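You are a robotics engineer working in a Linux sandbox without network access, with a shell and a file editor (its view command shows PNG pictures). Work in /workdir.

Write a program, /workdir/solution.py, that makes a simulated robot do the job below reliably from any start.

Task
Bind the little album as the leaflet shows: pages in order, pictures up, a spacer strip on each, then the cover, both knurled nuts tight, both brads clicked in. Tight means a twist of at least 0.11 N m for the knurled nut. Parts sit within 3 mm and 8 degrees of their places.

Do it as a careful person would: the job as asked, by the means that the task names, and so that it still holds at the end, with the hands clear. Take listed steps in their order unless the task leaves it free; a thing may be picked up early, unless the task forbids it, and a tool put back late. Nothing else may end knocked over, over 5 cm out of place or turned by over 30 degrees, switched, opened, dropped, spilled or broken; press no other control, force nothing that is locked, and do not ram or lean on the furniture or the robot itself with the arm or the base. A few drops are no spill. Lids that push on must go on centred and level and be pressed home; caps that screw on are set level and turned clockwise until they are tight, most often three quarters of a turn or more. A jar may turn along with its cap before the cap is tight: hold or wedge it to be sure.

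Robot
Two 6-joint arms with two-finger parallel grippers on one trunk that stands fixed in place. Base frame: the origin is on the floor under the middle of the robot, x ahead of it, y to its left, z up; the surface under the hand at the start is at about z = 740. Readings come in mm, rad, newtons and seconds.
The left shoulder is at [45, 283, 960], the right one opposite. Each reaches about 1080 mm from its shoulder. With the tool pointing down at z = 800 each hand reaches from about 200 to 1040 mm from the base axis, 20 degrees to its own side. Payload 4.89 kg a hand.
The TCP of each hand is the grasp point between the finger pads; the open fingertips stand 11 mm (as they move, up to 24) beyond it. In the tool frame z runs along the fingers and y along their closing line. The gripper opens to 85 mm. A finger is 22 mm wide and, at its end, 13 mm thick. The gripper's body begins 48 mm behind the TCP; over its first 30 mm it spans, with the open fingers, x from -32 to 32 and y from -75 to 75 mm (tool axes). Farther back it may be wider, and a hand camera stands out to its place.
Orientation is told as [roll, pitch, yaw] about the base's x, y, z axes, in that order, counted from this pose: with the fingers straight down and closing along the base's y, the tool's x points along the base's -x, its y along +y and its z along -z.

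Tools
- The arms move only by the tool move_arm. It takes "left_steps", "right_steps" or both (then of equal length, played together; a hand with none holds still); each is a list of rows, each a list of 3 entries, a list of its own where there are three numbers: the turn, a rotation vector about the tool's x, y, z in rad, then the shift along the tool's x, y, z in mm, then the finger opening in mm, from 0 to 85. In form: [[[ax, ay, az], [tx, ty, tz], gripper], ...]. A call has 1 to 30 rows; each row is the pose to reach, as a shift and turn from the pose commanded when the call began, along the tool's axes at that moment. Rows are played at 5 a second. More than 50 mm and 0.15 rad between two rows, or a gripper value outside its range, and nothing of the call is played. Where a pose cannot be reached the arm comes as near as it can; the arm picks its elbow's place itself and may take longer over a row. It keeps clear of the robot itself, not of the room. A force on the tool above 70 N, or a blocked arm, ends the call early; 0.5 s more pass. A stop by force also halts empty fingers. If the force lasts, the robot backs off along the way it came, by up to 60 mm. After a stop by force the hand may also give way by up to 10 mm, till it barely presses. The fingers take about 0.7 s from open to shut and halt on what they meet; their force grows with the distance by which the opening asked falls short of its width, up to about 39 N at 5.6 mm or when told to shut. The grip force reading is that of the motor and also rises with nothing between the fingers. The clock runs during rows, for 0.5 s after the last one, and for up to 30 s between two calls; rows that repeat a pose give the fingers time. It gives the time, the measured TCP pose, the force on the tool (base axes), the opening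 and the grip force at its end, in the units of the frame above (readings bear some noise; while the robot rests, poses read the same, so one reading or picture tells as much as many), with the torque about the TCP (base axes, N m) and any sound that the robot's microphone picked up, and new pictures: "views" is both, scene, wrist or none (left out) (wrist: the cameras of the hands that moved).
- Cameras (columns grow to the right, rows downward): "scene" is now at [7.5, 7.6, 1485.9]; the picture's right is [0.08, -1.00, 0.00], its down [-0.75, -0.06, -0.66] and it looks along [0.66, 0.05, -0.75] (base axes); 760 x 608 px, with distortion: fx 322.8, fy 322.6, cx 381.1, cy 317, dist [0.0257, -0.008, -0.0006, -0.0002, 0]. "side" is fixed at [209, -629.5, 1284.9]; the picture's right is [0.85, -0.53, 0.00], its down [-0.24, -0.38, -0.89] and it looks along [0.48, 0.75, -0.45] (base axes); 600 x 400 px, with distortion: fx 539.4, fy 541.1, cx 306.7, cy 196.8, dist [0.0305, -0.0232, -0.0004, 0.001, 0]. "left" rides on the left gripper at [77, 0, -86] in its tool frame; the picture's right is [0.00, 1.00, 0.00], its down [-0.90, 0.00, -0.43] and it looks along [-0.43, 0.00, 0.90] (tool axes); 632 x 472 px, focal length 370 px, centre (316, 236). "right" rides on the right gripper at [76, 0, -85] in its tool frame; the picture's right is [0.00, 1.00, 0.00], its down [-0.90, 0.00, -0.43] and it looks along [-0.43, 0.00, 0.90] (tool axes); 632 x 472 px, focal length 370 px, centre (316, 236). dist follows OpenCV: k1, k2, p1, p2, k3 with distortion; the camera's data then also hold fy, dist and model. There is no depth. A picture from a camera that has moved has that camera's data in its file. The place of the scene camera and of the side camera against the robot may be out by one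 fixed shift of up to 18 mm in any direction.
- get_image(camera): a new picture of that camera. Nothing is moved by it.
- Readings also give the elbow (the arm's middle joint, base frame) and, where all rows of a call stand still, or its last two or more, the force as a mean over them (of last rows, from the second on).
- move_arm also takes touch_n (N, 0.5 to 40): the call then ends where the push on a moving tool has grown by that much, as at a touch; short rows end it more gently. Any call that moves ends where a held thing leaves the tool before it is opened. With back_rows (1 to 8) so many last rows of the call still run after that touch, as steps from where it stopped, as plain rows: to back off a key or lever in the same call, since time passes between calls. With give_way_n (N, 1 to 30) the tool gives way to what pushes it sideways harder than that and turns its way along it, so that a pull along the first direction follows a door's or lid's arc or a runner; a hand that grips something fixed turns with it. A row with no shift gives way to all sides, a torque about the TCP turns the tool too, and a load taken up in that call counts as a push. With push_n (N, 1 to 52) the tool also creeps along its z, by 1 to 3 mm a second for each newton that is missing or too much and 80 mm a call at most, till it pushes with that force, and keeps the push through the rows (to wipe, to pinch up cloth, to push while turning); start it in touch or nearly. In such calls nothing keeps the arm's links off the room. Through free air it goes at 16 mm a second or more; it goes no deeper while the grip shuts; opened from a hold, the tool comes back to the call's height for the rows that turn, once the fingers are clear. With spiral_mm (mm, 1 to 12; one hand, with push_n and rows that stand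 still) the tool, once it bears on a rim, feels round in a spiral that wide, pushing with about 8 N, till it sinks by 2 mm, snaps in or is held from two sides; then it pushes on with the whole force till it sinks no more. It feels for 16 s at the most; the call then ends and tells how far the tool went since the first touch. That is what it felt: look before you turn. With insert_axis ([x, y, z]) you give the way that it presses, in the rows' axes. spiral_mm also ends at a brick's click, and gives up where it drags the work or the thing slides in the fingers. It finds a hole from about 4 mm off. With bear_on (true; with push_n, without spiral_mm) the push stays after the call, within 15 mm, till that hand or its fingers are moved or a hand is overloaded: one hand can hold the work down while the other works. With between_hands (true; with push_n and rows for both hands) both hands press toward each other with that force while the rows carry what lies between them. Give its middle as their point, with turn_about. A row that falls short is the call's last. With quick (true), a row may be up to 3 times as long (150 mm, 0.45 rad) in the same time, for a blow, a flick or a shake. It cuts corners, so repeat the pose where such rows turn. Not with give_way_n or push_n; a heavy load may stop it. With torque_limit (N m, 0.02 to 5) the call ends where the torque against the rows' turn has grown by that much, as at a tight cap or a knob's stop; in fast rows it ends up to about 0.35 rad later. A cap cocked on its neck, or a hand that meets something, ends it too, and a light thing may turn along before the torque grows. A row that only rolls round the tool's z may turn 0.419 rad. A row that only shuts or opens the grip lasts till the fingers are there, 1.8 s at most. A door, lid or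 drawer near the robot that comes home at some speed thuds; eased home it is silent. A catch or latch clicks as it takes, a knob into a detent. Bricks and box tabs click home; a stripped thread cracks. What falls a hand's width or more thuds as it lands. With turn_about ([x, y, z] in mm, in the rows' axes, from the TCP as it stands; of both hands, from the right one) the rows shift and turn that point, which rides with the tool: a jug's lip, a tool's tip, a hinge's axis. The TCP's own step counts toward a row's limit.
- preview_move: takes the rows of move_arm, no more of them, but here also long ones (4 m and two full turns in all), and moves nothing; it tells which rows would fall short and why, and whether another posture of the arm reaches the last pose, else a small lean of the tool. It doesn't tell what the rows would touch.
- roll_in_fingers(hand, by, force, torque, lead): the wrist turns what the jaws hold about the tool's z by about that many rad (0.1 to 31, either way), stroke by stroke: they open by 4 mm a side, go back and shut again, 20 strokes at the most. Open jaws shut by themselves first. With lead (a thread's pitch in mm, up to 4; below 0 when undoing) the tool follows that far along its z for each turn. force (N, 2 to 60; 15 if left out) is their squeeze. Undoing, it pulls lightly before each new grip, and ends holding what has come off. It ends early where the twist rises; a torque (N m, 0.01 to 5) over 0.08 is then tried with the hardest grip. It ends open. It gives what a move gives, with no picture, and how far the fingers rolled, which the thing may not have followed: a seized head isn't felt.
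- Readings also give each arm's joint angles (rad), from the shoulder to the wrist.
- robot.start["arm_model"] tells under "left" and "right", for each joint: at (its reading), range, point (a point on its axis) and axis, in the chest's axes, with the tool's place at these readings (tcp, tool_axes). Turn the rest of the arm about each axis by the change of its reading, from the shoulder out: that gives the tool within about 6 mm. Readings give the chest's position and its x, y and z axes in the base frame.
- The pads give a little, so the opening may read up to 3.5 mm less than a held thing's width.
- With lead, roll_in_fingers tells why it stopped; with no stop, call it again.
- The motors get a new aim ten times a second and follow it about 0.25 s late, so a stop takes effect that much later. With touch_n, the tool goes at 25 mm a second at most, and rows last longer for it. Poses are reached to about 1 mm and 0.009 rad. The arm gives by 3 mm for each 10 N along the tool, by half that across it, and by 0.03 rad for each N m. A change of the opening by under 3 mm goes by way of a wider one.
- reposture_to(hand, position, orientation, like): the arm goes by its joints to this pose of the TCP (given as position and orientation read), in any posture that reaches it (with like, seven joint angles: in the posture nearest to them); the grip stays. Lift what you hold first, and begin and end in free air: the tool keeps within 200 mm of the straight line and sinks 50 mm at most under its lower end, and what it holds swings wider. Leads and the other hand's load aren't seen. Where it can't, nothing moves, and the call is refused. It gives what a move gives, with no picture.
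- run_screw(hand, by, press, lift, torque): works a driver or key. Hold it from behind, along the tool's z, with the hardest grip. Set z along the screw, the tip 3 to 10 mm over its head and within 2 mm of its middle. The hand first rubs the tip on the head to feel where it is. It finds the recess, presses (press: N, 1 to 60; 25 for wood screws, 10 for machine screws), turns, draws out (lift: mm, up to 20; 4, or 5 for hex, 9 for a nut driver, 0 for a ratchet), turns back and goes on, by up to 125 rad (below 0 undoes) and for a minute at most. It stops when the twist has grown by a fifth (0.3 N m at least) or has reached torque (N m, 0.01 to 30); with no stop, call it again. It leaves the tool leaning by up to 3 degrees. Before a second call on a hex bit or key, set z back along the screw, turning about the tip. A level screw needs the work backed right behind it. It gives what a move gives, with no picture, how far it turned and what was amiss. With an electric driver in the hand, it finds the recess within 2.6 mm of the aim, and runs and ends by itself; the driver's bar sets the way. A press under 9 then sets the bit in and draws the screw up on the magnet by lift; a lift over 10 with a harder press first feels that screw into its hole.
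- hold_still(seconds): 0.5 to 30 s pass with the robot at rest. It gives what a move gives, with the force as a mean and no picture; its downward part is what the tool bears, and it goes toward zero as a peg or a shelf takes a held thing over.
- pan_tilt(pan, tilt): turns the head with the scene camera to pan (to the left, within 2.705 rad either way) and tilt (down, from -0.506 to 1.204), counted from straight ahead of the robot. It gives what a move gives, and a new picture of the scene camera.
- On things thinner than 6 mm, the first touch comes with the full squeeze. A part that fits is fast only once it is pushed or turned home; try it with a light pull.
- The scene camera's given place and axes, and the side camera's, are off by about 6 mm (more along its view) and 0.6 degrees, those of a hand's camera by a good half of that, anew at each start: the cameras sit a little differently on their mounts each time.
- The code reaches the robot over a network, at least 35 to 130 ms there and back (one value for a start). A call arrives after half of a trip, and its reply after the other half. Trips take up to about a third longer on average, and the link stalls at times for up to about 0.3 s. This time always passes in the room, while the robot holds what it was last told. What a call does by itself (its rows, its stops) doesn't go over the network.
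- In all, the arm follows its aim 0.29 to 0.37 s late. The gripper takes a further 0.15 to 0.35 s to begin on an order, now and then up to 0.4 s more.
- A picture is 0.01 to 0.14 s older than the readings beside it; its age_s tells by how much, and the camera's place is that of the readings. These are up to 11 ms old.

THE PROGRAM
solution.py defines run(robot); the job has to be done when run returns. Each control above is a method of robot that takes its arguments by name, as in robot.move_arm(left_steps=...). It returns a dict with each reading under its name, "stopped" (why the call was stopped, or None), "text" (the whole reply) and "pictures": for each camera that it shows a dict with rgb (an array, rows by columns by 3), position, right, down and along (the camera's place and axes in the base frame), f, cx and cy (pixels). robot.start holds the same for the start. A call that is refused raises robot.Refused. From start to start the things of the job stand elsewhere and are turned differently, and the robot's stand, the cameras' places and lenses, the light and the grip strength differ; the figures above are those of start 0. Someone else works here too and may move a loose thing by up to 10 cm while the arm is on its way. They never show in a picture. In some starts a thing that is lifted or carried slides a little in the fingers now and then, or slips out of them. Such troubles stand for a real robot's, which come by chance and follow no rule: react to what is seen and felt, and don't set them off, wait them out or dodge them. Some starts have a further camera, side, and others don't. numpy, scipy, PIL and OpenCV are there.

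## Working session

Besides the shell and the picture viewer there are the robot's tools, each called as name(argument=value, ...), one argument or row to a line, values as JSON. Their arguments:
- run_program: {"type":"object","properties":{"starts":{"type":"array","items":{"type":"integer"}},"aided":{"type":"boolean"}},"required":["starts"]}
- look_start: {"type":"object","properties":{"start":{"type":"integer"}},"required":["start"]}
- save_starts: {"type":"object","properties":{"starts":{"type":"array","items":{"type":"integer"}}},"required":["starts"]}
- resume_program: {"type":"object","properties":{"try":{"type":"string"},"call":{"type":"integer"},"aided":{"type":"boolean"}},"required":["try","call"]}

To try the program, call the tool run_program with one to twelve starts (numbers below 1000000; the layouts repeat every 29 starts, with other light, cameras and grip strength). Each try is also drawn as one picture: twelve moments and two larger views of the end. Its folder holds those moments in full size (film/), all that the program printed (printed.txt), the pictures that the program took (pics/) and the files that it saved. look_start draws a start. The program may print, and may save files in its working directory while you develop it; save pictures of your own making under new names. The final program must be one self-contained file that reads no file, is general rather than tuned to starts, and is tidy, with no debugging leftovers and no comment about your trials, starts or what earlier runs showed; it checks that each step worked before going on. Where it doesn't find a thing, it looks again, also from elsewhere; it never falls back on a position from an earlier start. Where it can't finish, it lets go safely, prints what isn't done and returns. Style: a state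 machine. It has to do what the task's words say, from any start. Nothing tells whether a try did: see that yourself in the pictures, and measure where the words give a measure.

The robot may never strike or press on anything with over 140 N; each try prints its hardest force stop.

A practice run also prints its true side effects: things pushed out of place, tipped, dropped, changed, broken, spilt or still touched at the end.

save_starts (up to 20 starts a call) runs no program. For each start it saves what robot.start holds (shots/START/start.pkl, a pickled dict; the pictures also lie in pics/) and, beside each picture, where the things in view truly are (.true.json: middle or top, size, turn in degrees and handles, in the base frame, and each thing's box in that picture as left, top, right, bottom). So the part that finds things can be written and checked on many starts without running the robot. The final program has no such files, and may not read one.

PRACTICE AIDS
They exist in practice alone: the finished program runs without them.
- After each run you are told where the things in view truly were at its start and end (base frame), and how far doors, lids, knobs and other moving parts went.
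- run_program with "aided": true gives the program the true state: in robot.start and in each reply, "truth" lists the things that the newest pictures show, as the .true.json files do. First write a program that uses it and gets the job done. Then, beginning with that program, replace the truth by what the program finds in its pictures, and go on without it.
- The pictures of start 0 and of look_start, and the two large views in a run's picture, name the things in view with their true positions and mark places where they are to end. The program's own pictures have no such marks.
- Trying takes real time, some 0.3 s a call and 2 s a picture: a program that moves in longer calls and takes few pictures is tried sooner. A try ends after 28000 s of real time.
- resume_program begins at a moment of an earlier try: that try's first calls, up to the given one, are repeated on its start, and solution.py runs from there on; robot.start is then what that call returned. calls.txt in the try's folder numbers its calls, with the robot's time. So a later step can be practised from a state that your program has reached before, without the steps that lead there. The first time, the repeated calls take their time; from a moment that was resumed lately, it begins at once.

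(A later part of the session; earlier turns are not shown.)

```bash
cd /workdir; cat src/p1_geometry.py src/p2_models.py
```

```text
import enum
import itertools
import math
from dataclasses import dataclass, field

import cv2
import numpy as np
from scipy.optimize import least_squares, minimize
from scipy.spatial.transform import Rotation

# ---------------------------------------------------------------------------
# Geometry: poses are 4 x 4 matrices, lengths are mm, angles are rad.
# ---------------------------------------------------------------------------

UP = np.array([0.0, 0.0, 1.0])
DOWN_AXES = np.diag([-1.0, 1.0, -1.0])
inv = np.linalg.inv
norm = np.linalg.norm


def pose(position=(0, 0, 0), axes=np.eye(3)):
    result = np.eye(4)
    result[:3, :3], result[:3, 3] = axes, position
    return result


def turn(vector):
    return cv2.Rodrigues(np.array(vector, float))[0]


def turn_vector(axes):
    return Rotation.from_matrix(axes[:3, :3]).as_rotvec()


def spin(angle):
    return turn([0, 0, angle])


def nudge(six):
    """A small motion: a shift in mm, then a turn in hundredths of a radian."""
    return pose(six[:3], turn(np.asarray(six[3:6]) / 100))


def shifted(frame, shift):
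    return pose(frame[:3, 3] + shift, frame[:3, :3])


def at_height(frame, z):
    return shifted(frame, UP * (z - frame[2, 3]))


def apply(frame, points):
    return np.asarray(points, float) @ frame[:3, :3].T + frame[:3, 3]


def unit(vector):
    return np.asarray(vector, float) / max(norm(vector), 1e-9)


def wrap(angle, period=2 * math.pi):
    return (angle + period / 2) % period - period / 2


def tilt(frame):
    return math.acos(np.clip(frame[2, 2], -1, 1))


def swing(start, end):
    """The shortest turn, as a vector, that takes one direction to another."""
    axis = np.cross(start, end)
    return unit(axis) * math.atan2(norm(axis), np.dot(start, end))


def heading(frame):
    """How far a frame is turned about its z once that is swung upright."""
    level = turn(swing(frame[:3, 2], UP)) @ frame[:3, :3]
    return math.atan2(level[1, 0], level[0, 0])


def hand_axes(yaw, lean_x=0.0, lean_y=0.0):
    return turn([lean_x, lean_y, 0]) @ spin(yaw) @ DOWN_AXES


def hand_angles(frame):
    """The inverse of hand_axes."""
    axes = frame[:3, :3] @ DOWN_AXES
    return np.array([heading(axes), *swing(UP, axes[:, 2])[:2]])


def corners(xs, ys, zs):
    return np.array(list(itertools.product(xs, ys, zs)), float)


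# ---------------------------------------------------------------------------
# The kit. Places are in the board's frame: the origin is under the middle of
# the back cover, on the felt; x points to the leaflet and y to the pages.
# ---------------------------------------------------------------------------

TABLE_HEIGHT, BOARD_THICKNESS = 740.0, 9.0
BOARD_X, BOARD_Y = (-205.0, 125.0), (-360.0, 360.0)
TABLE_FRONT, TABLE_RIGHT = -235.0, -505.0
POSTS, POST_TOP = ((20.0, -36.0), (20.0, 36.0)), 58.0
BRAD_HOLES = ((-14.0, -41.0), (-14.0, 41.0))
BACK_COVER_TOP, LAYER, COVER_TOP = 5.5, 7.0, 46.0
THREAD_START, THREAD_PITCH = 51.3, 0.8
RAIL_TOP = 9.0
PAGE_RESTS = {"red page": (-32, 295), "yellow page": (-135, 152), "blue page": (71, 152),
              "green page": (-135, 295), "purple page": (-32, 152), "front cover": (71, 295)}

# Boxes are (x, y, size in x, size in y, bottom, top).
PEGS = [(x, y, 18, 8, 0, 9) for x in (-150, -92, -34, 24, 82) for y in (-106, -198)]
BLOCK = (-80, -286, 24, 80, 0, 12)
JIG = ([(side * 33.85, 0, 9.8, 131.5, 0, 4.7) for side in (-1, 1)]
       + [(0, side * 60.85, 77.5, 9.8, 0, 4.7) for side in (-1, 1)])
RAILS = [(x, y + side * 45, 42, 8, 0, RAIL_TOP) for x, y in PAGE_RESTS.values() for side in (-1, 1)]
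BOARD_RIM = ([(x, 0, 0.1, 720, -BOARD_THICKNESS, 0) for x in BOARD_X]
             + [(-40, y, 330, 0.1, -BOARD_THICKNESS, 0) for y in BOARD_Y])
WOODWORK = PEGS + [BLOCK] + JIG + RAILS + BOARD_RIM
BACK_COVER = (0, 0, 57, 111, 0, BACK_COVER_TOP)
POST_BOXES = [(x, y, 5, 5, 0, POST_TOP) for x, y in POSTS]

# Tints are (log red / green, log green / blue), less the felt's.
WOOD, BRASS, TEAL = (0.14, 0.28), (0.2, 0.73), (-0.38, -0.22)
PINK, YELLOW, ORANGE = (0.4, -0.22), (0.12, 0.82), (0.55, 0.75)


def box_corners(box, margin=0.0):
    x, y, size_x, size_y, bottom, top = box
    half_x, half_y = size_x / 2 + margin, size_y / 2 + margin
    return corners((x - half_x, x + half_x), (y - half_y, y + half_y), (bottom, top))


def box_sides(box):
    x, y, size_x, size_y, bottom, top = box
    return ([(x + side * size_x / 2, y, 0.1, size_y, bottom, top) for side in (-1, 1)]
            + [(x, y + side * size_y / 2, size_x, 0.1, bottom, top) for side in (-1, 1)])


def circle(x, y, radius, heights, count=12):
    angles = np.arange(count) * 2 * math.pi / count
    return np.array([[x + radius * math.cos(a), y + radius * math.sin(a), z] for z in heights for a in angles])


def plate(size_x, size_y, radius, heights, x=0.0):
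    """The corners of a plate with rounded corners."""
    reach_x, reach_y = size_x / 2 - radius, size_y / 2 - radius
    return np.vstack([circle(x + sx * reach_x, sy * reach_y, radius, heights) for sx in (-1, 1) for sy in (-1, 1)])


def two_sides(xs, ys, bottom, top):
    return corners(xs, ys, np.linspace(bottom, top, 3))


@dataclass(eq=False)
class Handle:
    """Where the fingers may take a part."""
    skin: np.ndarray        # points that the pads may touch
    spare: float            # how far over the lowest of them the fingertips stay
    axis: int = 0           # the axis of a flat part along which the fingers shut
    raised: bool = False    # whether it stands on the part's face, so that the fingertips cannot pass it


@dataclass(eq=False)
class Kind:
    """A sort of part. Its frame is in the middle of its body, with z up and y along it."""
    name: str
    family: str
    tints: tuple        # one for each colour of the model
    solids: list        # (corners of a convex piece, index of its tint)
    marks: list         # corners of each hole or picture in the top face
    handles: list
    rest: float         # the frame's height over what the part stands on

    @property
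    def flat(self):
        return self.family in ("page", "strip")

    @property
    def skin(self):
        return self.handles[0].skin

    @property
    def points(self):
        return np.vstack([self.skin] + [piece for piece, _ in self.solids])


def long_sides(width, thickness):
    return Handle(two_sides((-width / 2, width / 2), np.arange(-54, 54.1, 2), -thickness / 2, thickness / 2), spare=-2.0)


def page_kind(name, tint, thickness, picture, handles=()):
    top = thickness / 2
    holes = [circle(x, y, 3.2, [top]) for x, y in POSTS]
    return Kind(name, "page", (tint,), [(plate(56, 110, 5, (-top, top)), 0)], holes + [picture],
                [long_sides(56, thickness), *handles], rest=top)


PHOTO = plate(30, 80, 0.1, [5.3], x=-8.5)
PHOTO_HANDLES = [Handle(two_sides((-23.5, 6.5), np.arange(-40, 40.1, 2), 1.6, 5.3), spare=0.2, raised=True),
                 Handle(two_sides(np.arange(-23.5, 6.6, 2), (-40, 40), 1.6, 5.3), spare=0.2, axis=1, raised=True)]
PAGES = [page_kind(name, tint, 3.2, PHOTO, PHOTO_HANDLES) for name, tint in (
    ("red page", (0.75, -0.02)), ("yellow page", YELLOW), ("blue page", (-0.35, -0.52)),
    ("green page", (-0.4, 0.43)), ("purple page", (0.26, -0.57)))]
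YELLOW_PAGE = PAGES[1]
COVER = page_kind("front cover", TEAL, 5.6, plate(24, 56, 0.1, [3], x=-11))
STRIP = Kind("spacer strip", "strip", (WOOD,), [(plate(16, 110, 3, (-2, 2)), 0)],
             [circle(0, y, 3.2, [2]) for _, y in POSTS], [long_sides(16, 4)], rest=2.0)
# The nut is drawn wider at the top, since its bright face spreads in a picture and its dark foot fades.
NUT = Kind("knurled nut", "nut", (BRASS,), [(np.vstack([circle(0, 0, 12.7, [6], 24), circle(0, 0, 11.1, [-6], 24)]), 0)],
           [circle(0, 0, 2.75, [6.2])], [Handle(circle(0, 0, 11.2, np.linspace(-6, 6, 7), 36), spare=3.0)], rest=6.0)
PETAL_AXES = circle(0, 0, 6.7, [0], 6)[:, [1, 0]]
PETALS = [np.vstack([circle(x, y, 3.5, [-5]), circle(x, y, 4, [3.7]), circle(x, y, 2.6, [5.2])]) for x, y in PETAL_AXES]
BRAD_EYE = np.vstack([circle(0, 0, 3.55, [5.3]), circle(0, 0, 2, [6])])
BRAD_PIN = np.vstack([circle(0, 0, 2, (-5, -8.5)), circle(0, 0, 1, [-10])])
BRAD_SKIN = np.vstack([circle(x, y, 3.7, np.linspace(-5, 4, 5)) for x, y in PETAL_AXES] + [BRAD_EYE])
BRAD = Kind("daisy brad", "brad", (PINK, YELLOW, ORANGE),
            [(petal, 0) for petal in PETALS] + [(BRAD_EYE, 1), (circle(0, 0, 4, [-5]), 1), (BRAD_PIN, 2)], [],
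            [Handle(BRAD_SKIN, spare=2.0)], rest=10.0)

LEAFLET_STEPS = [kind for page in PAGES for kind in (page, STRIP)] + [COVER, NUT, NUT, BRAD, BRAD]


def tip_reach(opening):
    """How far the fingertips stand beyond the TCP."""
    return float(np.interp(opening, [0, 8, 16, 23, 30, 40, 56, 70, 85],
                           [24.2, 24.3, 24.3, 24.0, 23.4, 22.4, 19.8, 16.0, 10.8]))


def finger_solids(opening):
    """The fingers and their links as convex pieces in the tool's frame."""
    half, tip, solids = opening / 2, tip_reach(opening), []
    for side in (-1, 1):
        solids.append(np.vstack([corners((-11.2, 11.2), (side * half, side * (half + 8)), (tip, tip - 38)),
                                 corners((-11.2, 11.2), [side * (half + 14)], (tip - 12, tip - 38))]))
        solids.append(np.vstack([corners((-14, 14), (side * (half + 6), side * (half + 28)), (tip - 30, tip - 45)),
                                 corners((-19.5, 19.5), (side * (half / 2 + 4), side * (0.6 * half + 48)), (-48, -36))]))
    return solids


HAND_BODY = np.vstack([corners((-32, 0, 32), (-70, -35, 0, 35, 70), (-48, -78)), corners((50, 102), (-26, 26), (-62, -110)),
                       circle(0, 0, 48, (-110, -160)), circle(0, 0, 70, (-200, -280))])


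def hand_points(opening, shut_to=None):
    """Points on the underside of the hand, with the way that the fingertips sweep as they shut."""
    half, tip, along = opening / 2, tip_reach(opening), np.linspace(-11, 11, 7)
    points = [corners(along, half + np.array([0, 4, 8, 11.8]), [tip]), corners(along, [half + 14], [tip - 14]),
              corners((-11, 11), (half, half + 12), (tip - 7, tip - 14, tip - 22)),
              corners((-14, 0, 14), (half + 18, half + 26), [tip - 32]), corners((-20, 0, 20), [0.6 * half + 48], [-36])]
    if shut_to is not None:
        for width in np.linspace(shut_to + 1.5, opening, 3):
            points.append(corners(along, (width / 2, width / 2 + 11), [tip_reach(width)]))
    points = np.vstack(points)
    return np.vstack([points, points * [1, -1, 1], HAND_BODY])


class Bench:
    """What stands on the table: the board with its fittings, the album so far and loose things."""

    ORIGIN, SHAPE = np.array([-330.0, -640.0]), (750, 1160)
    LOOSE_HEIGHT = 15.0

    def __init__(self):
        self.placed = []
        x, y = np.meshgrid(*(np.arange(n) + o for n, o in zip(self.SHAPE, self.ORIGIN)), indexing="ij")
        on_board = (abs(x - np.mean(BOARD_X)) < np.ptp(BOARD_X) / 2 + 0.5) & (abs(y) < BOARD_Y[1] + 0.5)
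        self.floor = np.where(on_board, 0.0, np.where(y < TABLE_RIGHT - 10, 10.0, -BOARD_THICKNESS))
        self.cells = np.dstack([x, y, self.floor]).astype(np.float32)
        self.leaflet = np.where(abs(y - 10) < 205, np.clip((x - 152) / 0.49, 0, 266) - BOARD_THICKNESS, -99.0)
        self.near_leaflet = np.where(abs(y - 28) < 245, np.clip((x - 138) / 0.49, 0, 270) - BOARD_THICKNESS, -99.0)
        self.loose = np.zeros(self.SHAPE, bool)
        self.refresh()

    def boxes(self, only=None):
        """The parts that are in place, or only those of one kind, as boxes."""
        boxes = []
        for kind, place in self.placed:
            if only in (None, kind):
                points = apply(place, np.vstack([kind.skin] + kind.marks))
                low, high = points.min(0), points.max(0)
                boxes.append((*(low + high)[:2] / 2, *(high - low + 2 * (not kind.flat))[:2], low[2], high[2]))
        return boxes

    def fixtures(self):
        return WOODWORK + [BACK_COVER] + POST_BOXES + self.boxes()

    def lookalikes(self, kind):
        """Fixed things that have the colour of this kind of part or may stand in front of it."""
        if kind is STRIP:
            return POST_BOXES + WOODWORK + [side for box in self.boxes(STRIP) for side in box_sides(box)[1:]]
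        if kind is NUT:
            return POST_BOXES + self.boxes(NUT) + [side for box in self.boxes(YELLOW_PAGE) for side in box_sides(box)]
        return POST_BOXES + self.boxes(kind)

    def seats(self, kind):
        """The poses in which the next part of this kind sits in the album."""
        layer = BACK_COVER_TOP + LAYER * len(self.boxes(STRIP))
        if kind is STRIP:
            return [pose([POSTS[0][0], 0, layer + LAYER - kind.rest], spin(yaw)) for yaw in (0, math.pi)]
        if kind.flat:
            return [pose([0, 0, layer + kind.rest])]
        spots, height = (POSTS, COVER_TOP + 6) if kind is NUT else (BRAD_HOLES, COVER_TOP + 5)
        return [pose([*spot, height], spin(k * math.pi / 3)) for spot in spots for k in range(6)
                if all(norm(place[:2, 3] - spot) > 5 for _, place in self.placed)]

    def refresh(self):
        """Rebuilds the height maps: of what is certain, of all that may be in the way, and of that with room around it."""
        self.fixed = np.maximum(self.floor, self.leaflet)
        for box in self.fixtures():
            (i0, j0, _), (i1, j1, _) = np.round(box_corners(box, 0.3)[[0, -1]] - [*self.ORIGIN, 0]).astype(int)
            patch = self.fixed[i0:i1 + 1, j0:j1 + 1]
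            np.maximum(patch, box[5], out=patch)
        self.cautious = np.maximum(np.maximum(self.fixed, self.near_leaflet), self.floor + self.LOOSE_HEIGHT * self.loose)
        self.roomy = cv2.dilate(np.maximum(self.cautious, self.LOOSE_HEIGHT).astype(np.float32), np.ones((41, 41)))

    def lookup(self, grid, points):
        index = np.round(np.asarray(points)[..., :2] - self.ORIGIN).astype(int)
        return grid[np.clip(index[..., 0], 0, self.SHAPE[0] - 1), np.clip(index[..., 1], 0, self.SHAPE[1] - 1)]

    def clearances(self, grid, frame, points):
        placed = apply(frame, points)
        return placed[:, 2] - self.lookup(grid, placed)

    def safe_height(self, frame, points):
        """The lowest height at which a frame can travel here with these points."""
        return frame[2, 3] + 8 - self.clearances(self.roomy, frame, points).min()

    def support(self, kind, place):
        """The height of what a part would stand on if it lay level at this place."""
        half_x, half_y = (kind.skin.max(axis=0)[:2] - 1.5) if kind.flat else (6, 6) if kind is NUT else (0, 0)
        sole = corners(np.linspace(-half_x, half_x, 5), np.linspace(-half_y, half_y, 25), [0])
        return float(self.lookup(self.fixed, apply(pose(place[:3, 3], spin(heading(place))), sole)).max())

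    def window(self, centre, radius):
        low, high = (np.clip(np.round(centre[:2] - self.ORIGIN + r), 0, self.SHAPE).astype(int) for r in (-radius, radius))
        return slice(low[0], high[0]), slice(low[1], high[1])

    def note_loose(self, views, centre, radius, but=None):
        """Marks as taken the spots where no view shows bare felt or table. but is a (kind, pose) to leave out."""
        window = self.window(centre, radius)
        points = self.cells[window] + np.float32([0, 0, 2.5])
        bare, foreign = np.zeros((2, *points.shape[:2]), bool)
        for view in views:
            known = view.cover([box_corners(box, 1.2) for box in self.fixtures()], grow=1)
            plain = norm(view.tints - np.float32([-0.02, -0.03]), axis=2) < 0.13
            if but:
                plain |= view.cover([apply(but[1], piece) for piece, _ in but[0].solids], grow=4)
            state = view.sample(np.where(view.free & plain, 1, 2 * (view.free & ~known)).astype(np.uint8), points)
            bare |= state == 1
            foreign |= state == 2
        if but:
            x, y, _ = np.moveaxis(abs(apply(inv(but[1]), points + UP * (but[1][2, 3] - 2.5))), 2, 0)
            half_x, half_y, _ = but[0].skin.max(axis=0)
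            bare |= ~foreign & (x < half_x + 6) & (y < half_y + 6)
        taken = cv2.morphologyEx((foreign & ~bare).astype(np.uint8), cv2.MORPH_OPEN, np.ones((3, 3))) > 0
        self.loose[window] = np.where(bare | foreign, taken, self.loose[window])
        self.refresh()

    @staticmethod
    def may_hold_parts(x, y):
        """Whether a spot is on the table and not behind the leaflet's foot."""
        return (x > TABLE_FRONT - 15) & (y > TABLE_RIGHT) & (y < 480) & (x < np.where(abs(y - 28) < 245, 157, 250))
```

```bash
cd /workdir; cat src/p3_vision.py
```

```text
# ---------------------------------------------------------------------------
# Seeing
# ---------------------------------------------------------------------------

def log_tints(image):
    logs = np.log(image.astype(np.float32) + 4)
    return logs[..., :2] - logs[..., 1:]


def likeness(tints, tint):
    """From 0 to 1: how much of a pixel is of this tint rather than grey."""
    size = norm(tint)
    along = tints @ np.float32(tint) / size ** 2
    across = abs(tints @ np.float32([tint[1], -tint[0]])) / size
    most = 1.8 if tint == WOOD else 3.0
    return (np.clip((along - 0.44) / 0.2, 0, 1) * np.clip((most - along) / 0.2, 0, 1)
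            * np.clip((0.18 - across) / 0.05, 0, 1)).astype(np.float32)


def board_from_scene(picture):
    """Where the coloured pages on their rests put the board, and how many pages agree."""
    step, z = 4.0, TABLE_HEIGHT + BOARD_THICKNESS
    xs, ys = np.arange(250, 1250, step), np.arange(-500, 800, step)
    points = corners(xs, ys, [z + RAIL_TOP]) - picture["position"]
    axes = np.array([picture["right"], picture["down"], picture["along"]])
    lens = np.array([[picture["f"], 0, picture["cx"]], [0, picture.get("fy", picture["f"]), picture["cy"]], [0, 0, 1]])
    rays = points @ axes.T
    rays[:, 2] = np.maximum(rays[:, 2], 0.5 * norm(rays[:, :2], axis=1))
    pixels = cv2.projectPoints(rays, np.zeros(3), np.zeros(3), lens, np.array(picture.get("dist", np.zeros(5))))[0]
    image = cv2.remap(picture["rgb"], pixels.reshape(len(xs), len(ys), 2).astype(np.float32), None, cv2.INTER_LINEAR)
    tints = log_tints(image)
    tints -= np.median(tints[image.min(axis=2) > 40], axis=0)
    shares = [np.minimum(cv2.blur(likeness(tints, kind.tints[0]), (28, 14)) / 0.5, 1.3) for kind in PAGES + [COVER]]
    best = (-1.0, None)
    for yaw in sorted(np.arange(-0.3, 0.31, 0.05), key=abs):
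        offsets = [np.round(spin(yaw)[:2, :2] @ rest / step).astype(int) for rest in PAGE_RESTS.values()]
        votes = sum(np.roll(share, -offset, axis=(0, 1)) for share, offset in zip(shares, offsets))
        votes = cv2.GaussianBlur(votes, (0, 0), 1.5)
        i, j = np.unravel_index(votes.argmax(), votes.shape)
        if votes[i, j] > best[0] + 0.15:
            best = (float(votes[i, j]), pose([xs[i], ys[j], z], spin(yaw)))
    return best


class View:
    """A hand camera's picture, with its place and with what the fingers leave free."""

    def __init__(self, arm):
        picture = arm.reply["pictures"][arm.side]
        self.arm, self.focal = arm, picture["f"]
        self.middle = np.array([picture["cx"], picture["cy"]]) - 0.5
        self.image = cv2.GaussianBlur(picture["rgb"].astype(np.float32), (0, 0), 0.6)
        self.hand_in_base = pose(arm.reply[arm.side + "_position"], camera_axes(picture) @ arm.stated_eye[:3, :3].T)
        self.width = arm.width
        self.update()

    def update(self):
        """Takes over the arm's present calibration."""
        self.hand = inv(self.arm.board) @ self.hand_in_base
        self.camera = self.hand @ self.arm.eye
        self.tints = log_tints(self.image) - self.arm.felt
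        self.free = ~self.cover([apply(self.hand, piece) for piece in finger_solids(self.width)], grow=2)
        self.free[-75:, :50] = self.free[-75:, -50:] = False
        self.evidences = {}

    def project(self, points, camera=None):
        camera = self.camera if camera is None else camera
        rays = (np.asarray(points) - camera[:3, 3]) @ camera[:3, :3]
        return rays[..., :2] / np.maximum(rays[..., 2:], 5.0) * self.focal + self.middle

    def sample(self, image, points):
        """An image's values at a grid of points; 0 outside it."""
        mode = cv2.INTER_NEAREST if image.dtype == np.uint8 else cv2.INTER_LINEAR
        return cv2.remap(image, self.project(points).astype(np.float32), None, mode)

    def cover(self, solids, grow=0):
        """The pixels that these convex pieces cover."""
        mask = np.zeros(self.image.shape[:2], np.uint8)
        for piece in solids:
            cv2.fillConvexPoly(mask, cv2.convexHull(np.round(self.project(piece)).astype(np.int32)), 1)
        return cv2.dilate(mask, np.ones((2 * grow + 1,) * 2, np.uint8)) > 0

    def evidence(self, kind, bench):
        """For each of a kind's tints where it shows, and how much each pixel counts."""
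        if kind not in self.evidences:
            layers = np.dstack([likeness(self.tints, tint) for tint in kind.tints])
            body = layers[..., 0]
            if kind is NUT:
                body[(self.image[..., 1] > 225) & (self.tints[..., 1] > 0.15) & (self.tints[..., 0] < 0.08)] = 1
            if kind in (NUT, STRIP):
                light = self.image[..., 0] * body
                around = cv2.morphologyEx(light, cv2.MORPH_CLOSE, cv2.getStructuringElement(cv2.MORPH_ELLIPSE, (25, 25)))
                body *= np.clip((self.image[..., 0] / (around + 1) - 0.6) / 0.2, 0, 1)
            hidden = self.cover([box_corners(box, 0.8) for box in bench.lookalikes(kind)], grow=1)
            self.evidences[kind] = layers, (self.free * ~hidden).astype(np.float32)
        return self.evidences[kind]


def camera_axes(picture):
    return Rotation.from_matrix(np.c_[picture["right"], picture["down"], picture["along"]]).as_matrix()


def top_edges(x, y, size_x, size_y, z, outward=1):
    """Points along a level rectangle, each with the direction that leads off the wood."""
    rows = []
    for axis, half, other in ((0, size_x / 2, size_y / 2), (1, size_y / 2, size_x / 2)):
        for side, offset in itertools.product((-1, 1), np.linspace(2.5 - other, other - 2.5, max(2, round(other / 1.8)))):
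            row = np.array([x, y, z, 0, 0, 0], float)
            row[[axis, 1 - axis, 3 + axis]] += side * half, offset, side * outward
            rows.append(row)
    return np.array(rows)


BOARD_EDGES = np.vstack([top_edges(0, 0, 77.5, 131.5, 4.7), top_edges(0, 0, 57.9, 111.9, 4.7, -1)]
                        + [top_edges(x, y, size_x - 0.2, size_y - 0.2, top) for x, y, size_x, size_y, _, top in PEGS + [BLOCK]])


def find_edges(view, camera, free, reach):
    """Looks for the woodwork's top edges within reach pixels of where they should show."""
    points, outward = BOARD_EDGES[:, :3], BOARD_EDGES[:, 3:]
    pixels = view.project(points, camera)
    along = view.project(points + 0.3 * np.cross(UP, outward), camera) - pixels
    normals = np.c_[along[:, 1], -along[:, 0]] / (norm(along, axis=1)[:, None] + 1e-9)
    normals *= np.sign(((view.project(points + 0.3 * outward, camera) - pixels) * normals).sum(1))[:, None]
    steps = np.arange(-reach - 2.5, reach + 2.6, 0.5)
    line = (pixels[:, None] + normals[:, None] * steps[None, :, None]).astype(np.float32)
    seen = cv2.remap(free.astype(np.uint8), line, None, cv2.INTER_NEAREST).all(axis=1)
    profile = cv2.remap(view.image, line, None, cv2.INTER_LINEAR)
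    wood = cv2.remap(likeness(view.tints, WOOD), line, None, cv2.INTER_LINEAR)[:, :-8]
    light = profile.sum(axis=2)
    drop = (light[:, 3:-5] - light[:, 5:-3]) / math.sqrt(3)
    peak = (drop >= np.roll(drop, 1, axis=1)) & (drop > np.roll(drop, -1, axis=1))
    bright = (light[:, :-8] / (light.max(axis=1, keepdims=True) + 1)) ** 4
    merit = peak * drop * wood * bright / (1 + (steps[4:-4] / (1.5 * reach)) ** 2)
    rows, best = np.arange(len(points)), np.clip(merit.argmax(axis=1), 1, merit.shape[1] - 2)
    before, at, after = (drop[rows, best + k] for k in (-1, 0, 1))
    offset = steps[4:-4][best] + 0.25 * np.clip((before - after) / np.minimum(before - 2 * at + after, -1e-6), -1, 1)
    found = seen & (merit[rows, best] > 3)
    return points[found], (pixels + normals * offset[:, None])[found], normals[found]


def board_shift(four):
    return nudge([*four[:3], 0, 0, four[3]])


def fit_board(views, bench, spread, reaches):
    """Fits the camera's mount (6 numbers) and the board's place (4) to the woodwork's edges.

    spread tells how far each number may be off. Returns the numbers, how many edges fit and their share."""
    def cameras(x):
        return [inv(board_shift(x[6:])) @ view.camera @ nudge(x[:6]) for view in views]

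    def misses(x):
        return np.concatenate([((view.project(points, camera) - pixels) * normals).sum(1)
                               for view, camera, (points, pixels, normals) in zip(views, cameras(x), edges)])

    free = [view.free & ~view.cover([box_corners(box) for box in bench.boxes()]) for view in views]
    x = np.zeros(10)
    for reach in reaches:
        edges = [find_edges(view, camera, mask, reach) for view, camera, mask in zip(views, cameras(x), free)]
        scaled = least_squares(lambda s: np.r_[misses(s * spread), 0.3 * s], x / spread, loss="soft_l1" if reach > 4 else "cauchy",
                               f_scale=max(0.3, reach / 8), x_scale=1 / np.maximum(spread, 0.1), max_nfev=15).x
        x = scaled * spread
    good = abs(misses(x)) < 0.7
    return x, int(good.sum()), good.mean() if len(good) else 0.0


def best_match(maps, templates):
    """For each cell the best score of any template on any map, and which map and template gave it."""
    scores = np.array([[cv2.filter2D(values, -1, template, borderType=cv2.BORDER_REPLICATE) for template in templates]
                       for values in maps]).reshape(-1, *maps[0].shape)
    return scores.max(axis=0), np.divmod(scores.argmax(axis=0), len(templates))


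def jig_from_view(view):
    """The shift of the board that lays the jig and the pegs on the wood in a view."""
    step, xs, ys = 1.5, np.arange(-240, 240.1, 1.5), np.arange(-300, 300.1, 1.5)
    grid = corners(xs, ys, [5]).reshape(len(xs), len(ys), 3)
    wood = view.sample(likeness(view.tints, WOOD) * view.free, grid).astype(np.float32)
    teal = view.sample(likeness(view.tints, TEAL) * view.free, grid).astype(np.float32)
    yaws, local = np.arange(-0.15, 0.151, 0.025), corners(*[np.arange(-84, 84.1, step)] * 2, [0]).reshape(113, 113, 3)
    templates = []
    for yaw in yaws:
        x, y, _ = np.moveaxis(abs(local @ spin(yaw)), 2, 0)
        inside, rim = (x < 28) & (y < 55), (x > 29) & (x < 38.5) & (y < 65.5) | (y > 56) & (y < 65.5) & (x < 38.5)
        templates.append(np.float32(rim / rim.sum() - inside / inside.sum()) / 2)
    score, (_, which) = best_match([wood - teal], templates)
    i, j = np.unravel_index(score.argmax(), score.shape)
    return float(score[i, j]), pose([xs[i], ys[j], 0], spin(yaws[which[i, j]]))


def footprint_template(kind, yaw, step):
    """Weights that add up a kind's tint over its footprint and take off what lies around it."""
    reach = step * math.ceil((70 if kind.flat else 22) / step)
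    axis = np.arange(-reach, reach + 0.1, step)
    x, y, _ = np.moveaxis(corners(axis, axis, [0]).reshape(len(axis), len(axis), 3) @ spin(yaw), 2, 0)
    if kind is STRIP:
        inside, around = (abs(x) < 5.5) & (abs(y) < 53), (abs(x) > 12) & (abs(x) < 18) & (abs(y) < 53) | (abs(x) < 6) & (abs(y) > 58)
    elif kind.flat:
        inside = (abs(x) < 27) & (abs(y) < 54) & ((x > 12) | (abs(y) > 44))
        around = (abs(x) < 36) & (abs(y) < 63) & ((abs(x) > 31) | (abs(y) > 58)) | (abs(x + 8) < 12) & (abs(y) < 30)
    else:
        inside, around = np.hypot(x, y) < 9, abs(np.hypot(x, y) - 19) < 3
    return np.float32(inside / inside.sum() - (0.4 if kind.flat else 0.8) * around / around.sum())


def spot(kind, views, bench, centre, radius, heights):
    """Likely poses of parts of a kind at one of these heights, the best first, as (score, pose)."""
    step = 2.0 if kind.flat else 1.5
    cells = bench.cells[bench.window(centre, radius)]
    xs, ys = (np.arange(cells[0, 0, k], cells[-1, -1, k], step) for k in (0, 1))
    grid = corners(xs, ys, [0]).reshape(len(xs), len(ys), 3)
    allowed = bench.may_hold_parts(grid[..., 0], grid[..., 1])

    def mosaic(z):
        total, weights = np.full(grid.shape[:2], 0.3e-4), np.full(grid.shape[:2], 1e-4)
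        for view in views:
            layers, weight = view.evidence(kind, bench)
            shown = layers[..., 0] if kind is not BRAD else cv2.morphologyEx(layers[..., 0], cv2.MORPH_CLOSE, np.ones((9, 9)))
            nearness = (300 / norm(grid - view.camera[:3, 3], axis=2)) ** 8
            total += nearness * view.sample(shown * weight, grid + UP * z)
            weights += nearness * view.sample(weight, grid + UP * z)
        return np.float32(total / weights)

    maps = [mosaic(z) for z in heights]
    yaws = np.arange(0, math.pi * (1 if kind is STRIP else 2), math.pi / 30 if kind is STRIP else math.pi / 18) if kind.flat else [0.0]
    score, (which_map, which_yaw) = best_match(maps, [footprint_template(kind, yaw, step) for yaw in yaws])
    score[~allowed] = 0
    found = []
    while score.max() > 0.42 and len(found) < 10:
        i, j = np.unravel_index(score.argmax(), score.shape)
        place = pose([xs[i], ys[j], heights[which_map[i, j]]], spin(yaws[which_yaw[i, j]]))
        found.append((float(score[i, j]), place))
        x, y, _ = np.moveaxis(abs(apply(inv(place), grid)), 2, 0)
        score[(x < (18 if kind is STRIP else 60)) & (y < 85) if kind.flat else np.hypot(x, y) < 21] = 0
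    return found


class Matcher:
    """Draws a part's model into some views and moves it until it covers the part's tints."""

    FINE = 3

    def __init__(self, kind, views, bench, near):
        self.kind, self.patches = kind, []
        self.pieces = [piece for piece, _ in kind.solids] + kind.marks
        self.points, self.splits = np.vstack(self.pieces), np.cumsum([len(piece) for piece in self.pieces])[:-1]
        self.middles = np.array([piece.mean(axis=0) for piece, _ in kind.solids])
        for view in views:
            layers, weight = view.evidence(kind, bench)
            pixels = view.project(apply(near, self.points))
            margin = 12 * view.focal / norm(near[:3, 3] - view.camera[:3, 3])
            (u0, v0), (u1, v1) = (np.clip(np.round(edge), 0, weight.shape[::-1]).astype(int)
                                  for edge in (pixels.min(axis=0) - margin, pixels.max(axis=0) + margin))
            if u1 - u0 > 15 and v1 - v0 > 15:
                self.patches.append((view, np.array([u0, v0]), layers[v0:v1, u0:u1], weight[v0:v1, u0:u1, None]))

    def draw(self, place, view, corner, shape):
        pixels = (view.project(apply(place, self.points)) - corner + 0.5) * self.FINE - 0.5
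        hulls = [cv2.convexHull(piece) for piece in np.split(np.round(pixels * 16).astype(np.int32), self.splits)]
        eye = apply(inv(place), view.camera[:3, 3])
        canvas = np.zeros((shape[0] * self.FINE, shape[1] * self.FINE, shape[2]), np.uint8)
        for k in np.argsort(-norm(self.middles - eye, axis=1)):
            cv2.fillConvexPoly(canvas, hulls[k], (255 * np.eye(3)[self.kind.solids[k][1]]).tolist(), shift=4)
        if eye[2] > 0:
            for hull in hulls[len(self.middles):]:
                cv2.fillConvexPoly(canvas, hull, 0, shift=4)
        return cv2.resize(canvas, shape[1::-1], interpolation=cv2.INTER_AREA).reshape(shape) * np.float32(1 / 255)

    def misses(self, place, blur):
        """The blurred difference between drawing and pictures, thinned out to match the blur."""
        skip = max(1, int(blur))
        parts = [cv2.GaussianBlur((self.draw(place, view, corner, layers.shape) - layers) * weight, (0, 0), blur)
                 for view, corner, layers, weight in self.patches]
        return np.concatenate([part[::skip, ::skip].ravel() for part in parts] + [[0.0]]) * skip

    def cost(self, place, blur=1.0):
        return float(np.square(self.misses(place, blur)).sum())

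    def refine(self, place, spread, blurs=(4, 2, 1), axes=None):
        """Gauss-Newton. spread tells how far each of the six numbers of a nudge, in these axes, may go."""
        pivot = pose(place[:3, 3], place[:3, :3] if axes is None else axes)
        spread = np.asarray(spread, float)
        moving, x = np.flatnonzero(spread), np.zeros(6)
        probes = np.array([0.4, 0.4, 0.6, 1, 3, 1] if self.kind.flat else [0.4, 0.4, 0.6, 5, 5, 5])

        def moved(six):
            return pivot @ nudge(six) @ inv(pivot) @ place

        def total(six, residual):
            return residual @ residual + np.square(six[moving] / spread[moving]).sum()

        for blur in blurs:
            residual = self.misses(moved(x), blur)
            for _ in range(5):
                slopes = np.array([(self.misses(moved(x + np.eye(6)[k] * probes[k]), blur) - residual) / probes[k] for k in moving])
                stiffness = np.diag(1 / spread[moving] ** 2)
                change = np.zeros(6)
                change[moving] = -np.linalg.solve(slopes @ slopes.T + stiffness, slopes @ residual + stiffness @ x[moving])
                trials = [(x + share * change, self.misses(moved(x + share * change), blur)) for share in (0.5, 1, 2)]
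                best = min(trials, key=lambda trial: total(*trial))
                gain = total(x, residual) - total(*best)
                if gain > 0:
                    x, residual = best
                if gain < 0.004 * total(x, residual):
                    break
        return moved(x)

    def agreement(self, place):
        """The share of the model that shows its tints, in the worst view that sees enough of it."""
        shares = []
        for view, corner, layers, weight in self.patches:
            drawn = self.draw(place, view, corner, layers.shape).sum(axis=2, keepdims=True)
            if (drawn * weight).sum() > 0.3 * drawn.sum() + 30:
                shares.append((drawn * weight * layers.max(axis=2, keepdims=True)).sum() / (drawn * weight).sum())
        return float(min(shares, default=0.0))


def attitudes(kind, place):
    """Poses to start from: the ways that a part may lie."""
    if kind.flat:
        turns = [(0.25, 0, 0), (0.6, 0, 0), (0, 0.8, 0)] + [(0, 0.35, 0)] * (kind is not STRIP)
        return [place] + [place @ pose(axes=turn(side * np.array(vector))) for vector in turns for side in (-1, 1)]
    leans = [(0.0, 0.0)] + [(lean, k * 2 * math.pi / count) for lean, count in ((0.55, 8), (1.05, 10), (1.57, 12)) for k in range(count)]
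    if kind is BRAD:
        leans += [(math.pi - lean, way) for lean, way in leans if lean < 1.5]
    spins = np.arange(3) * math.pi / 9 if kind is BRAD else [0.0]
    return [pose(place[:3, 3], spin(way) @ turn([lean, 0, 0]) @ spin(twist)) for lean, way in leans for twist in spins]


def levelled(place, z):
    return pose([*place[:2, 3], z], spin(heading(place)))


@dataclass
class Sighting:
    """A part as it was seen: its pose, whether it lies level, and how well the model fits."""
    place: np.ndarray
    level: bool
    agreement: float


def fit_part(kind, views, bench, rough, search=True):
    """The pose of the part near a rough one, from views that show it from different sides."""
    matcher = Matcher(kind, views, bench, rough)
    spread = [10, 10, 10, 30, 60, 20] if kind.flat else [10, 10, 10, 60, 60, 0 if kind is NUT else 60]
    starts = sorted(attitudes(kind, rough), key=lambda place: matcher.cost(place, 2))[:5] if search else []
    fits = [matcher.refine(place, spread, (4, 2)) for place in starts + [rough]]
    place = matcher.refine(min(fits, key=matcher.cost), spread, (1,))
    if kind in (STRIP, NUT) and place[2, 2] < 0:
        place = place @ pose(axes=turn([0, math.pi, 0]))
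    height = bench.support(kind, place) + kind.rest
    pitched = kind.flat and abs(place[2, 1]) > 0.035
    level = abs(height - place[2, 3]) < 3 and not pitched and tilt(place) < (0.45 if kind is STRIP else 0.22)
    if level:
        place = matcher.refine(levelled(place, height), [5, 5, 0, 0, 0, spread[5]], (1,))
    return Sighting(place, level, matcher.agreement(place))
```

```bash
cd /workdir; cat src/p5_plans.py
```

```text
# ---------------------------------------------------------------------------
# Planning how to take a part and where to put it
# ---------------------------------------------------------------------------

STEEPEST_LEAN, WIDEST = 0.8, 85.0
LEAN_AT_ALBUM = {"page": 0.22, "strip": 0.22, "nut": 0.02, "brad": 0.45}
MOST_OFF_MIDDLE = {"page": 24, "strip": 24, "nut": 1, "brad": 6}


@dataclass
class Grasp:
    """The tool's pose on a part, the part's width between the pads and the opening to come down with."""
    arm: Arm
    handle: Handle
    frame: np.ndarray
    width: float
    opening: float
    cost: float


@dataclass
class Plan:
    """A grasp and the pose to bring the part to: its seat, or a clear spot to take it from again."""
    grasp: Grasp
    goal: np.ndarray
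    to_seat: bool


def lean_of(frame):
    return math.pi - tilt(frame)


def closing_axes(kind, handle, place):
    """Directions along which the fingers may shut on a part, each with a cost."""
    if kind.flat:
        own, level = place[:3, handle.axis], unit(np.cross(place[:3, 1], UP))
        axes = [(level, 0.0)] if kind is STRIP else [(own, 1.5 * handle.raised + 4 * handle.axis)]
        if kind is not STRIP and not handle.raised and abs(own[2]) > 0.06:
            axes += [(unit(own + level), 8.0), (level, 10.0)]
        return [(side * axis, cost) for axis, cost in axes for side in (-1, 1)]
    count = 12 if kind is BRAD else 24
    axes = [(place[:3, :3] @ spin(k * 2 * math.pi / count)[0], 2.0 * (kind is BRAD and k % 2)) for k in range(count)]
    if tilt(place) > 0.2:
        axes += [(side * unit(np.cross(place[:3, 2], UP)), 3.0 * (kind is BRAD)) for side in (-1, 1)]
    return [(axis, cost + 4 * abs(axis[2])) for axis, cost in axes if abs(axis[2]) < 0.38]


def approaches(kind, handle, place):
    """The tool's axes for each way of coming down on a part, with a cost."""
    for across, cost in closing_axes(kind, handle, place):
        down = unit(across * across[2] - UP)
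        upright = np.c_[np.cross(across, down), across, down]
        if kind.flat:
            along = place[:3, 1 - handle.axis] @ upright
            square = math.atan(-along[2] / along[0])
            leans = square + np.array([0, -0.1, 0.1, -0.2, 0.2, -0.35, 0.35, -0.55, 0.55])
        else:
            normal = -place[:3, 2] @ upright
            square = math.atan2(normal[0], normal[2])
            leans = np.r_[square + np.array([0, -0.2, 0.2, -0.4, 0.4]), [-0.75, -0.4, 0, 0.4, 0.75] if abs(square) > 0.2 else []]
        for lean in leans:
            axes = upright @ turn([0, lean, 0])
            if lean_of(axes) < STEEPEST_LEAN:
                yield axes, cost + (12 if kind.flat else 5) * min(abs(lean - square), 0.6) + 0.5 * abs(lean)


def grasp_at(kind, handle, place, frame, gap, bench, grid):
    """Centres the tool on a handle and sinks it as far as there is room.

    Returns its pose, the handle's width and how far the pads reach over their contacts, or None."""
    skin = apply(inv(frame) @ place, handle.skin)
    between = abs(skin[:, 0]) < 10.5
    skin, foot = skin[between], skin[between & (handle.skin[:, 2] == handle.skin[:, 2].min())]
    if len(skin) < 6 or (handle.raised and len(foot) < 12):
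        return None
    low, high = skin[:, 1].min(), skin[:, 1].max()
    width, deepest = high - low, (foot[:, 2].min() if handle.raised else skin[:, 2].max()) - handle.spare
    if not kind.flat and width < 17:
        return None
    frame = frame @ pose([0, (low + high) / 2, deepest - tip_reach(width - 2 * (not kind.flat))])
    points = hand_points(min(width + 2 * gap, WIDEST), width)
    back = max(0.0, 0.2 - bench.clearances(grid, frame, points).min()) / -frame[2, 2]
    frame = frame @ pose([0, 0, -back])
    overlap = deepest - back - max(skin[abs(skin[:, 1] - side) < 0.5, 2].min() for side in (low, high))
    least = 4.0 if not kind.flat else 1.2 if kind is STRIP and abs(place[2, 0]) > 0.3 else 2.7
    if overlap < least or bench.clearances(grid, frame, points).min() < 0.1:
        return None
    return frame, width, overlap


def grasps(kind, place, arms, bench, grid, failed=()):
    """The ways to take a part that leave the hand clear of a height map, the best first."""
    found = []
    offsets = [0, -7, 7, -14, 14, -21, 21, -30, 30, -40, 40] if kind.flat else [0, -5, 5]
    ways = [(handle, *approach) for handle in kind.handles for approach in approaches(kind, handle, place)]
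    for (handle, axes, cost), offset in itertools.product(ways, offsets):
        middle = apply(place, handle.skin.mean(axis=0) * kind.flat)
        for gap in (6.0, 3.0):
            fit = grasp_at(kind, handle, place, pose(middle + offset * axes[:, 0], axes), gap, bench, grid)
            if fit:
                frame, width, overlap = fit
                opening = min(width + 2 * gap, WIDEST)
                wider = np.vstack([hand_points(opening + 5) + [dx, 0, 0] for dx in (-3, 3)])
                total = (cost + abs(offset) * (0.1 if kind.flat else 0.6) + 0.5 * (6 - gap)
                         + (4 * max(0.0, 3.7 - overlap) if kind.flat else max(0.0, 7 - overlap))
                         + 3 * (bench.clearances(grid, frame, wider).min() < -1)
                         + 4 * sum(norm(frame[:3, 3] - old[:3, 3]) < 9 and abs(frame[:3, 1] @ old[:3, 1]) > 0.9 for old in failed))
                found += [Grasp(arm, handle, frame, width, opening, total + effort(arm, arm.aim, frame))
                          for arm in arms if arm.reaches(shifted(frame, 30 * UP))]
                break
    return sorted(found, key=lambda grasp: grasp.cost)


def effort(arm, start, end):
    return norm(end[:3, 3] - start[:3, 3]) / 300 + 0.3 * abs(arm.twist(end) - arm.twist(start))


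def release_lift(bench, grid, frame, width):
    """How far above a pose the hand has to stop so that it can open."""
    return max(0.0, 0.5 - bench.clearances(grid, frame, hand_points(width + 8, width + 2)).min())


def can_seat(kind, grasp, held, seat, bench, grid):
    """Whether a part that lies like this in the fingers can be brought to a seat and let go there."""
    frame = seat @ inv(held)
    hover = shifted(frame, UP * (POST_TOP + 8 + kind.rest - seat[2, 3]))
    return (lean_of(frame) < LEAN_AT_ALBUM[kind.family] and abs(held[0, 3]) < MOST_OFF_MIDDLE[kind.family]
            and (kind is BRAD or abs(held[1, 2]) < 0.03) and grasp.arm.reaches(hover)
            and release_lift(bench, grid, frame, grasp.width) < (8 if kind.flat else 0.1))


def plan_to_seat(kind, sighting, options, bench, grid):
    """Straight to the album, which needs a part whose lie in the fingers can be trusted."""
    if not sighting.level and kind in (STRIP, NUT):
        return None
    pairs = [(grasp, inv(grasp.frame) @ sighting.place, seat) for grasp in options[:300] for seat in bench.seats(kind)]
    for grasp, held, seat in sorted(pairs, key=lambda pair: pair[0].cost + effort(pair[0].arm, pair[0].frame, pair[2] @ inv(pair[1]))):
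        if can_seat(kind, grasp, held, seat, bench, grid):
            return Plan(grasp, seat, True)
    return None


def righted(kind, held, yaw):
    """The tool's axes that bring a held part as near to level as leaning about the closing line can."""
    if kind.flat:
        along = held[:3, np.argmax(abs(held[0, :2]))]
        lean = math.atan(along[2] / along[0])
    else:
        lean = math.atan2(held[0, 2], -held[2, 2])
    return hand_axes(yaw) @ turn([0, np.clip(lean, -0.75, 0.75), 0])


def clear_spots(kind, near, arms, bench):
    """Spots on the felt, in reach of an arm that can work at the album, the handiest first, and the room around them."""
    room = cv2.distanceTransform(np.uint8((bench.cautious == 0) & (bench.floor == 0)), cv2.DIST_L2, 5)
    seat = bench.seats(kind)[0][:3, 3]
    placers = [arm for arm in arms if arm.reaches_down(*seat[:2], 130)] or [min(arms, key=lambda arm: norm(arm.shoulder - seat))]
    spots = corners(np.arange(-170, 91, 10), np.arange(-330, 331, 10), [0])
    space = bench.lookup(room, spots)
    costs = norm(spots - near[:3, 3], axis=1) + 0.5 * norm(spots, axis=1) - 5 * np.minimum(space, 50)
    enough = kind.skin[:, 0].max() + (10 if kind.family == "page" else 22)
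    return [spots[k] for k in np.argsort(costs) if space[k] > enough
            and any(arm.reaches_down(spots[k, 0] + 15, spots[k, 1]) for arm in placers)], room


def aside_goal(kind, arm, held, width, spots, room, bench):
    """The pose in which to let go of a held part at one of these spots, or None."""
    for spot, change in itertools.product(spots, np.array([0, 1, -1, 2, -2, 3, -3]) * math.pi / 6):
        axes = righted(kind, held, hand_angles(arm.aim)[0] + change)
        goal = pose(spot, axes @ held[:3, :3])
        points = apply(goal, kind.points)
        if bench.lookup(room, points).min() > 7:
            goal = shifted(goal, -UP * points[:, 2].min())
            frame = goal @ inv(held)
            lift = release_lift(bench, bench.cautious, frame, width)
            if arm.reaches(shifted(frame, 40 * UP)) and lift < 8:
                return shifted(goal, UP * lift)
    return None


def plan_aside(kind, sighting, options, arms, bench):
    """To a clear spot, where the part comes to lie level and in reach."""
    def cost(grasp):
        held = inv(grasp.frame) @ sighting.place
        return grasp.cost + (0 if kind.flat else 12 * max(0.0, tilt(righted(kind, held, 0) @ held[:3, :3]) - 0.3))

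    spots, room = clear_spots(kind, sighting.place, arms, bench)
    for grasp in sorted(options, key=cost)[:12]:
        goal = aside_goal(kind, grasp.arm, inv(grasp.frame) @ sighting.place, grasp.width, spots[:150], room, bench)
        if goal is not None:
            return Plan(grasp, goal, False)
    return None


def plan_drag(place, arms, bench):
    """For a strip that is hemmed in or too far: the arm, and where its shut fingers press on it and slide it to."""
    level = pose(place[:3, 3], spin(heading(place)))
    ways = [(abs(length - 30) * (1 if length > 30 else 4) + 60 * abs(angle), pose(length * spin(way)[0], spin(angle)))
            for length in (5, 10, 20, 30, 45, 60) for way in np.arange(8) * math.pi / 4 for angle in (0, -0.1, 0.1, -0.4, 0.4)]
    fingertips = np.vstack([hand_points(0) + [0, dy, 0] for dy in (-1.5, 1.5)])

    def slides(frame, points, motion, room):
        steps = [level @ pose(share * motion[:3, 3], spin(share * heading(motion))) @ inv(level) for share in np.linspace(0, 1, 6)]
        return all(bench.clearances(bench.cautious, step @ frame, points).min() > room for step in steps)

    def can_be_taken(end):
        for yaw, offset in itertools.product((-math.pi / 2, math.pi / 2), (0, -20, 20, -40, 40)):
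            start = pose(end[:3, 3] + offset * end[:3, 1], hand_axes(heading(end) + yaw))
            fit = grasp_at(STRIP, STRIP.handles[0], end, start, 4.5, bench, bench.cautious)
            if fit and any(arm.reaches(shifted(fit[0], 50 * UP)) for arm in arms):
                return True
        return False

    for _, motion in sorted(ways, key=lambda way: way[0]):
        end = level @ motion
        if end[0, 3] < TABLE_FRONT + 7 or not slides(place, STRIP.skin * [0.75, 0.97, 0], motion, -1) or not can_be_taken(end):
            continue
        for lean, aside, side, arm in itertools.product((0, 0.3, 0.5), (0, -4, 4, -8, 8), (-1, 1), arms):
            if lean:
                axes = hand_axes(heading(level) + (side + 1) * math.pi / 2) @ turn([0, lean, 0])
            else:
                axes = hand_axes(heading(level) + side * math.pi / 2)
            contact = [11 * np.sign(-axes[2, 0]) if lean else 0, 0, tip_reach(0)]
            frame = pose(apply(level, [aside, 0, STRIP.rest]) - axes @ contact, axes)
            if arm.reaches(shifted(frame, 30 * UP)) and slides(frame, fingertips, motion, 1):
                return arm, frame, end @ inv(level) @ frame
    return None
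```

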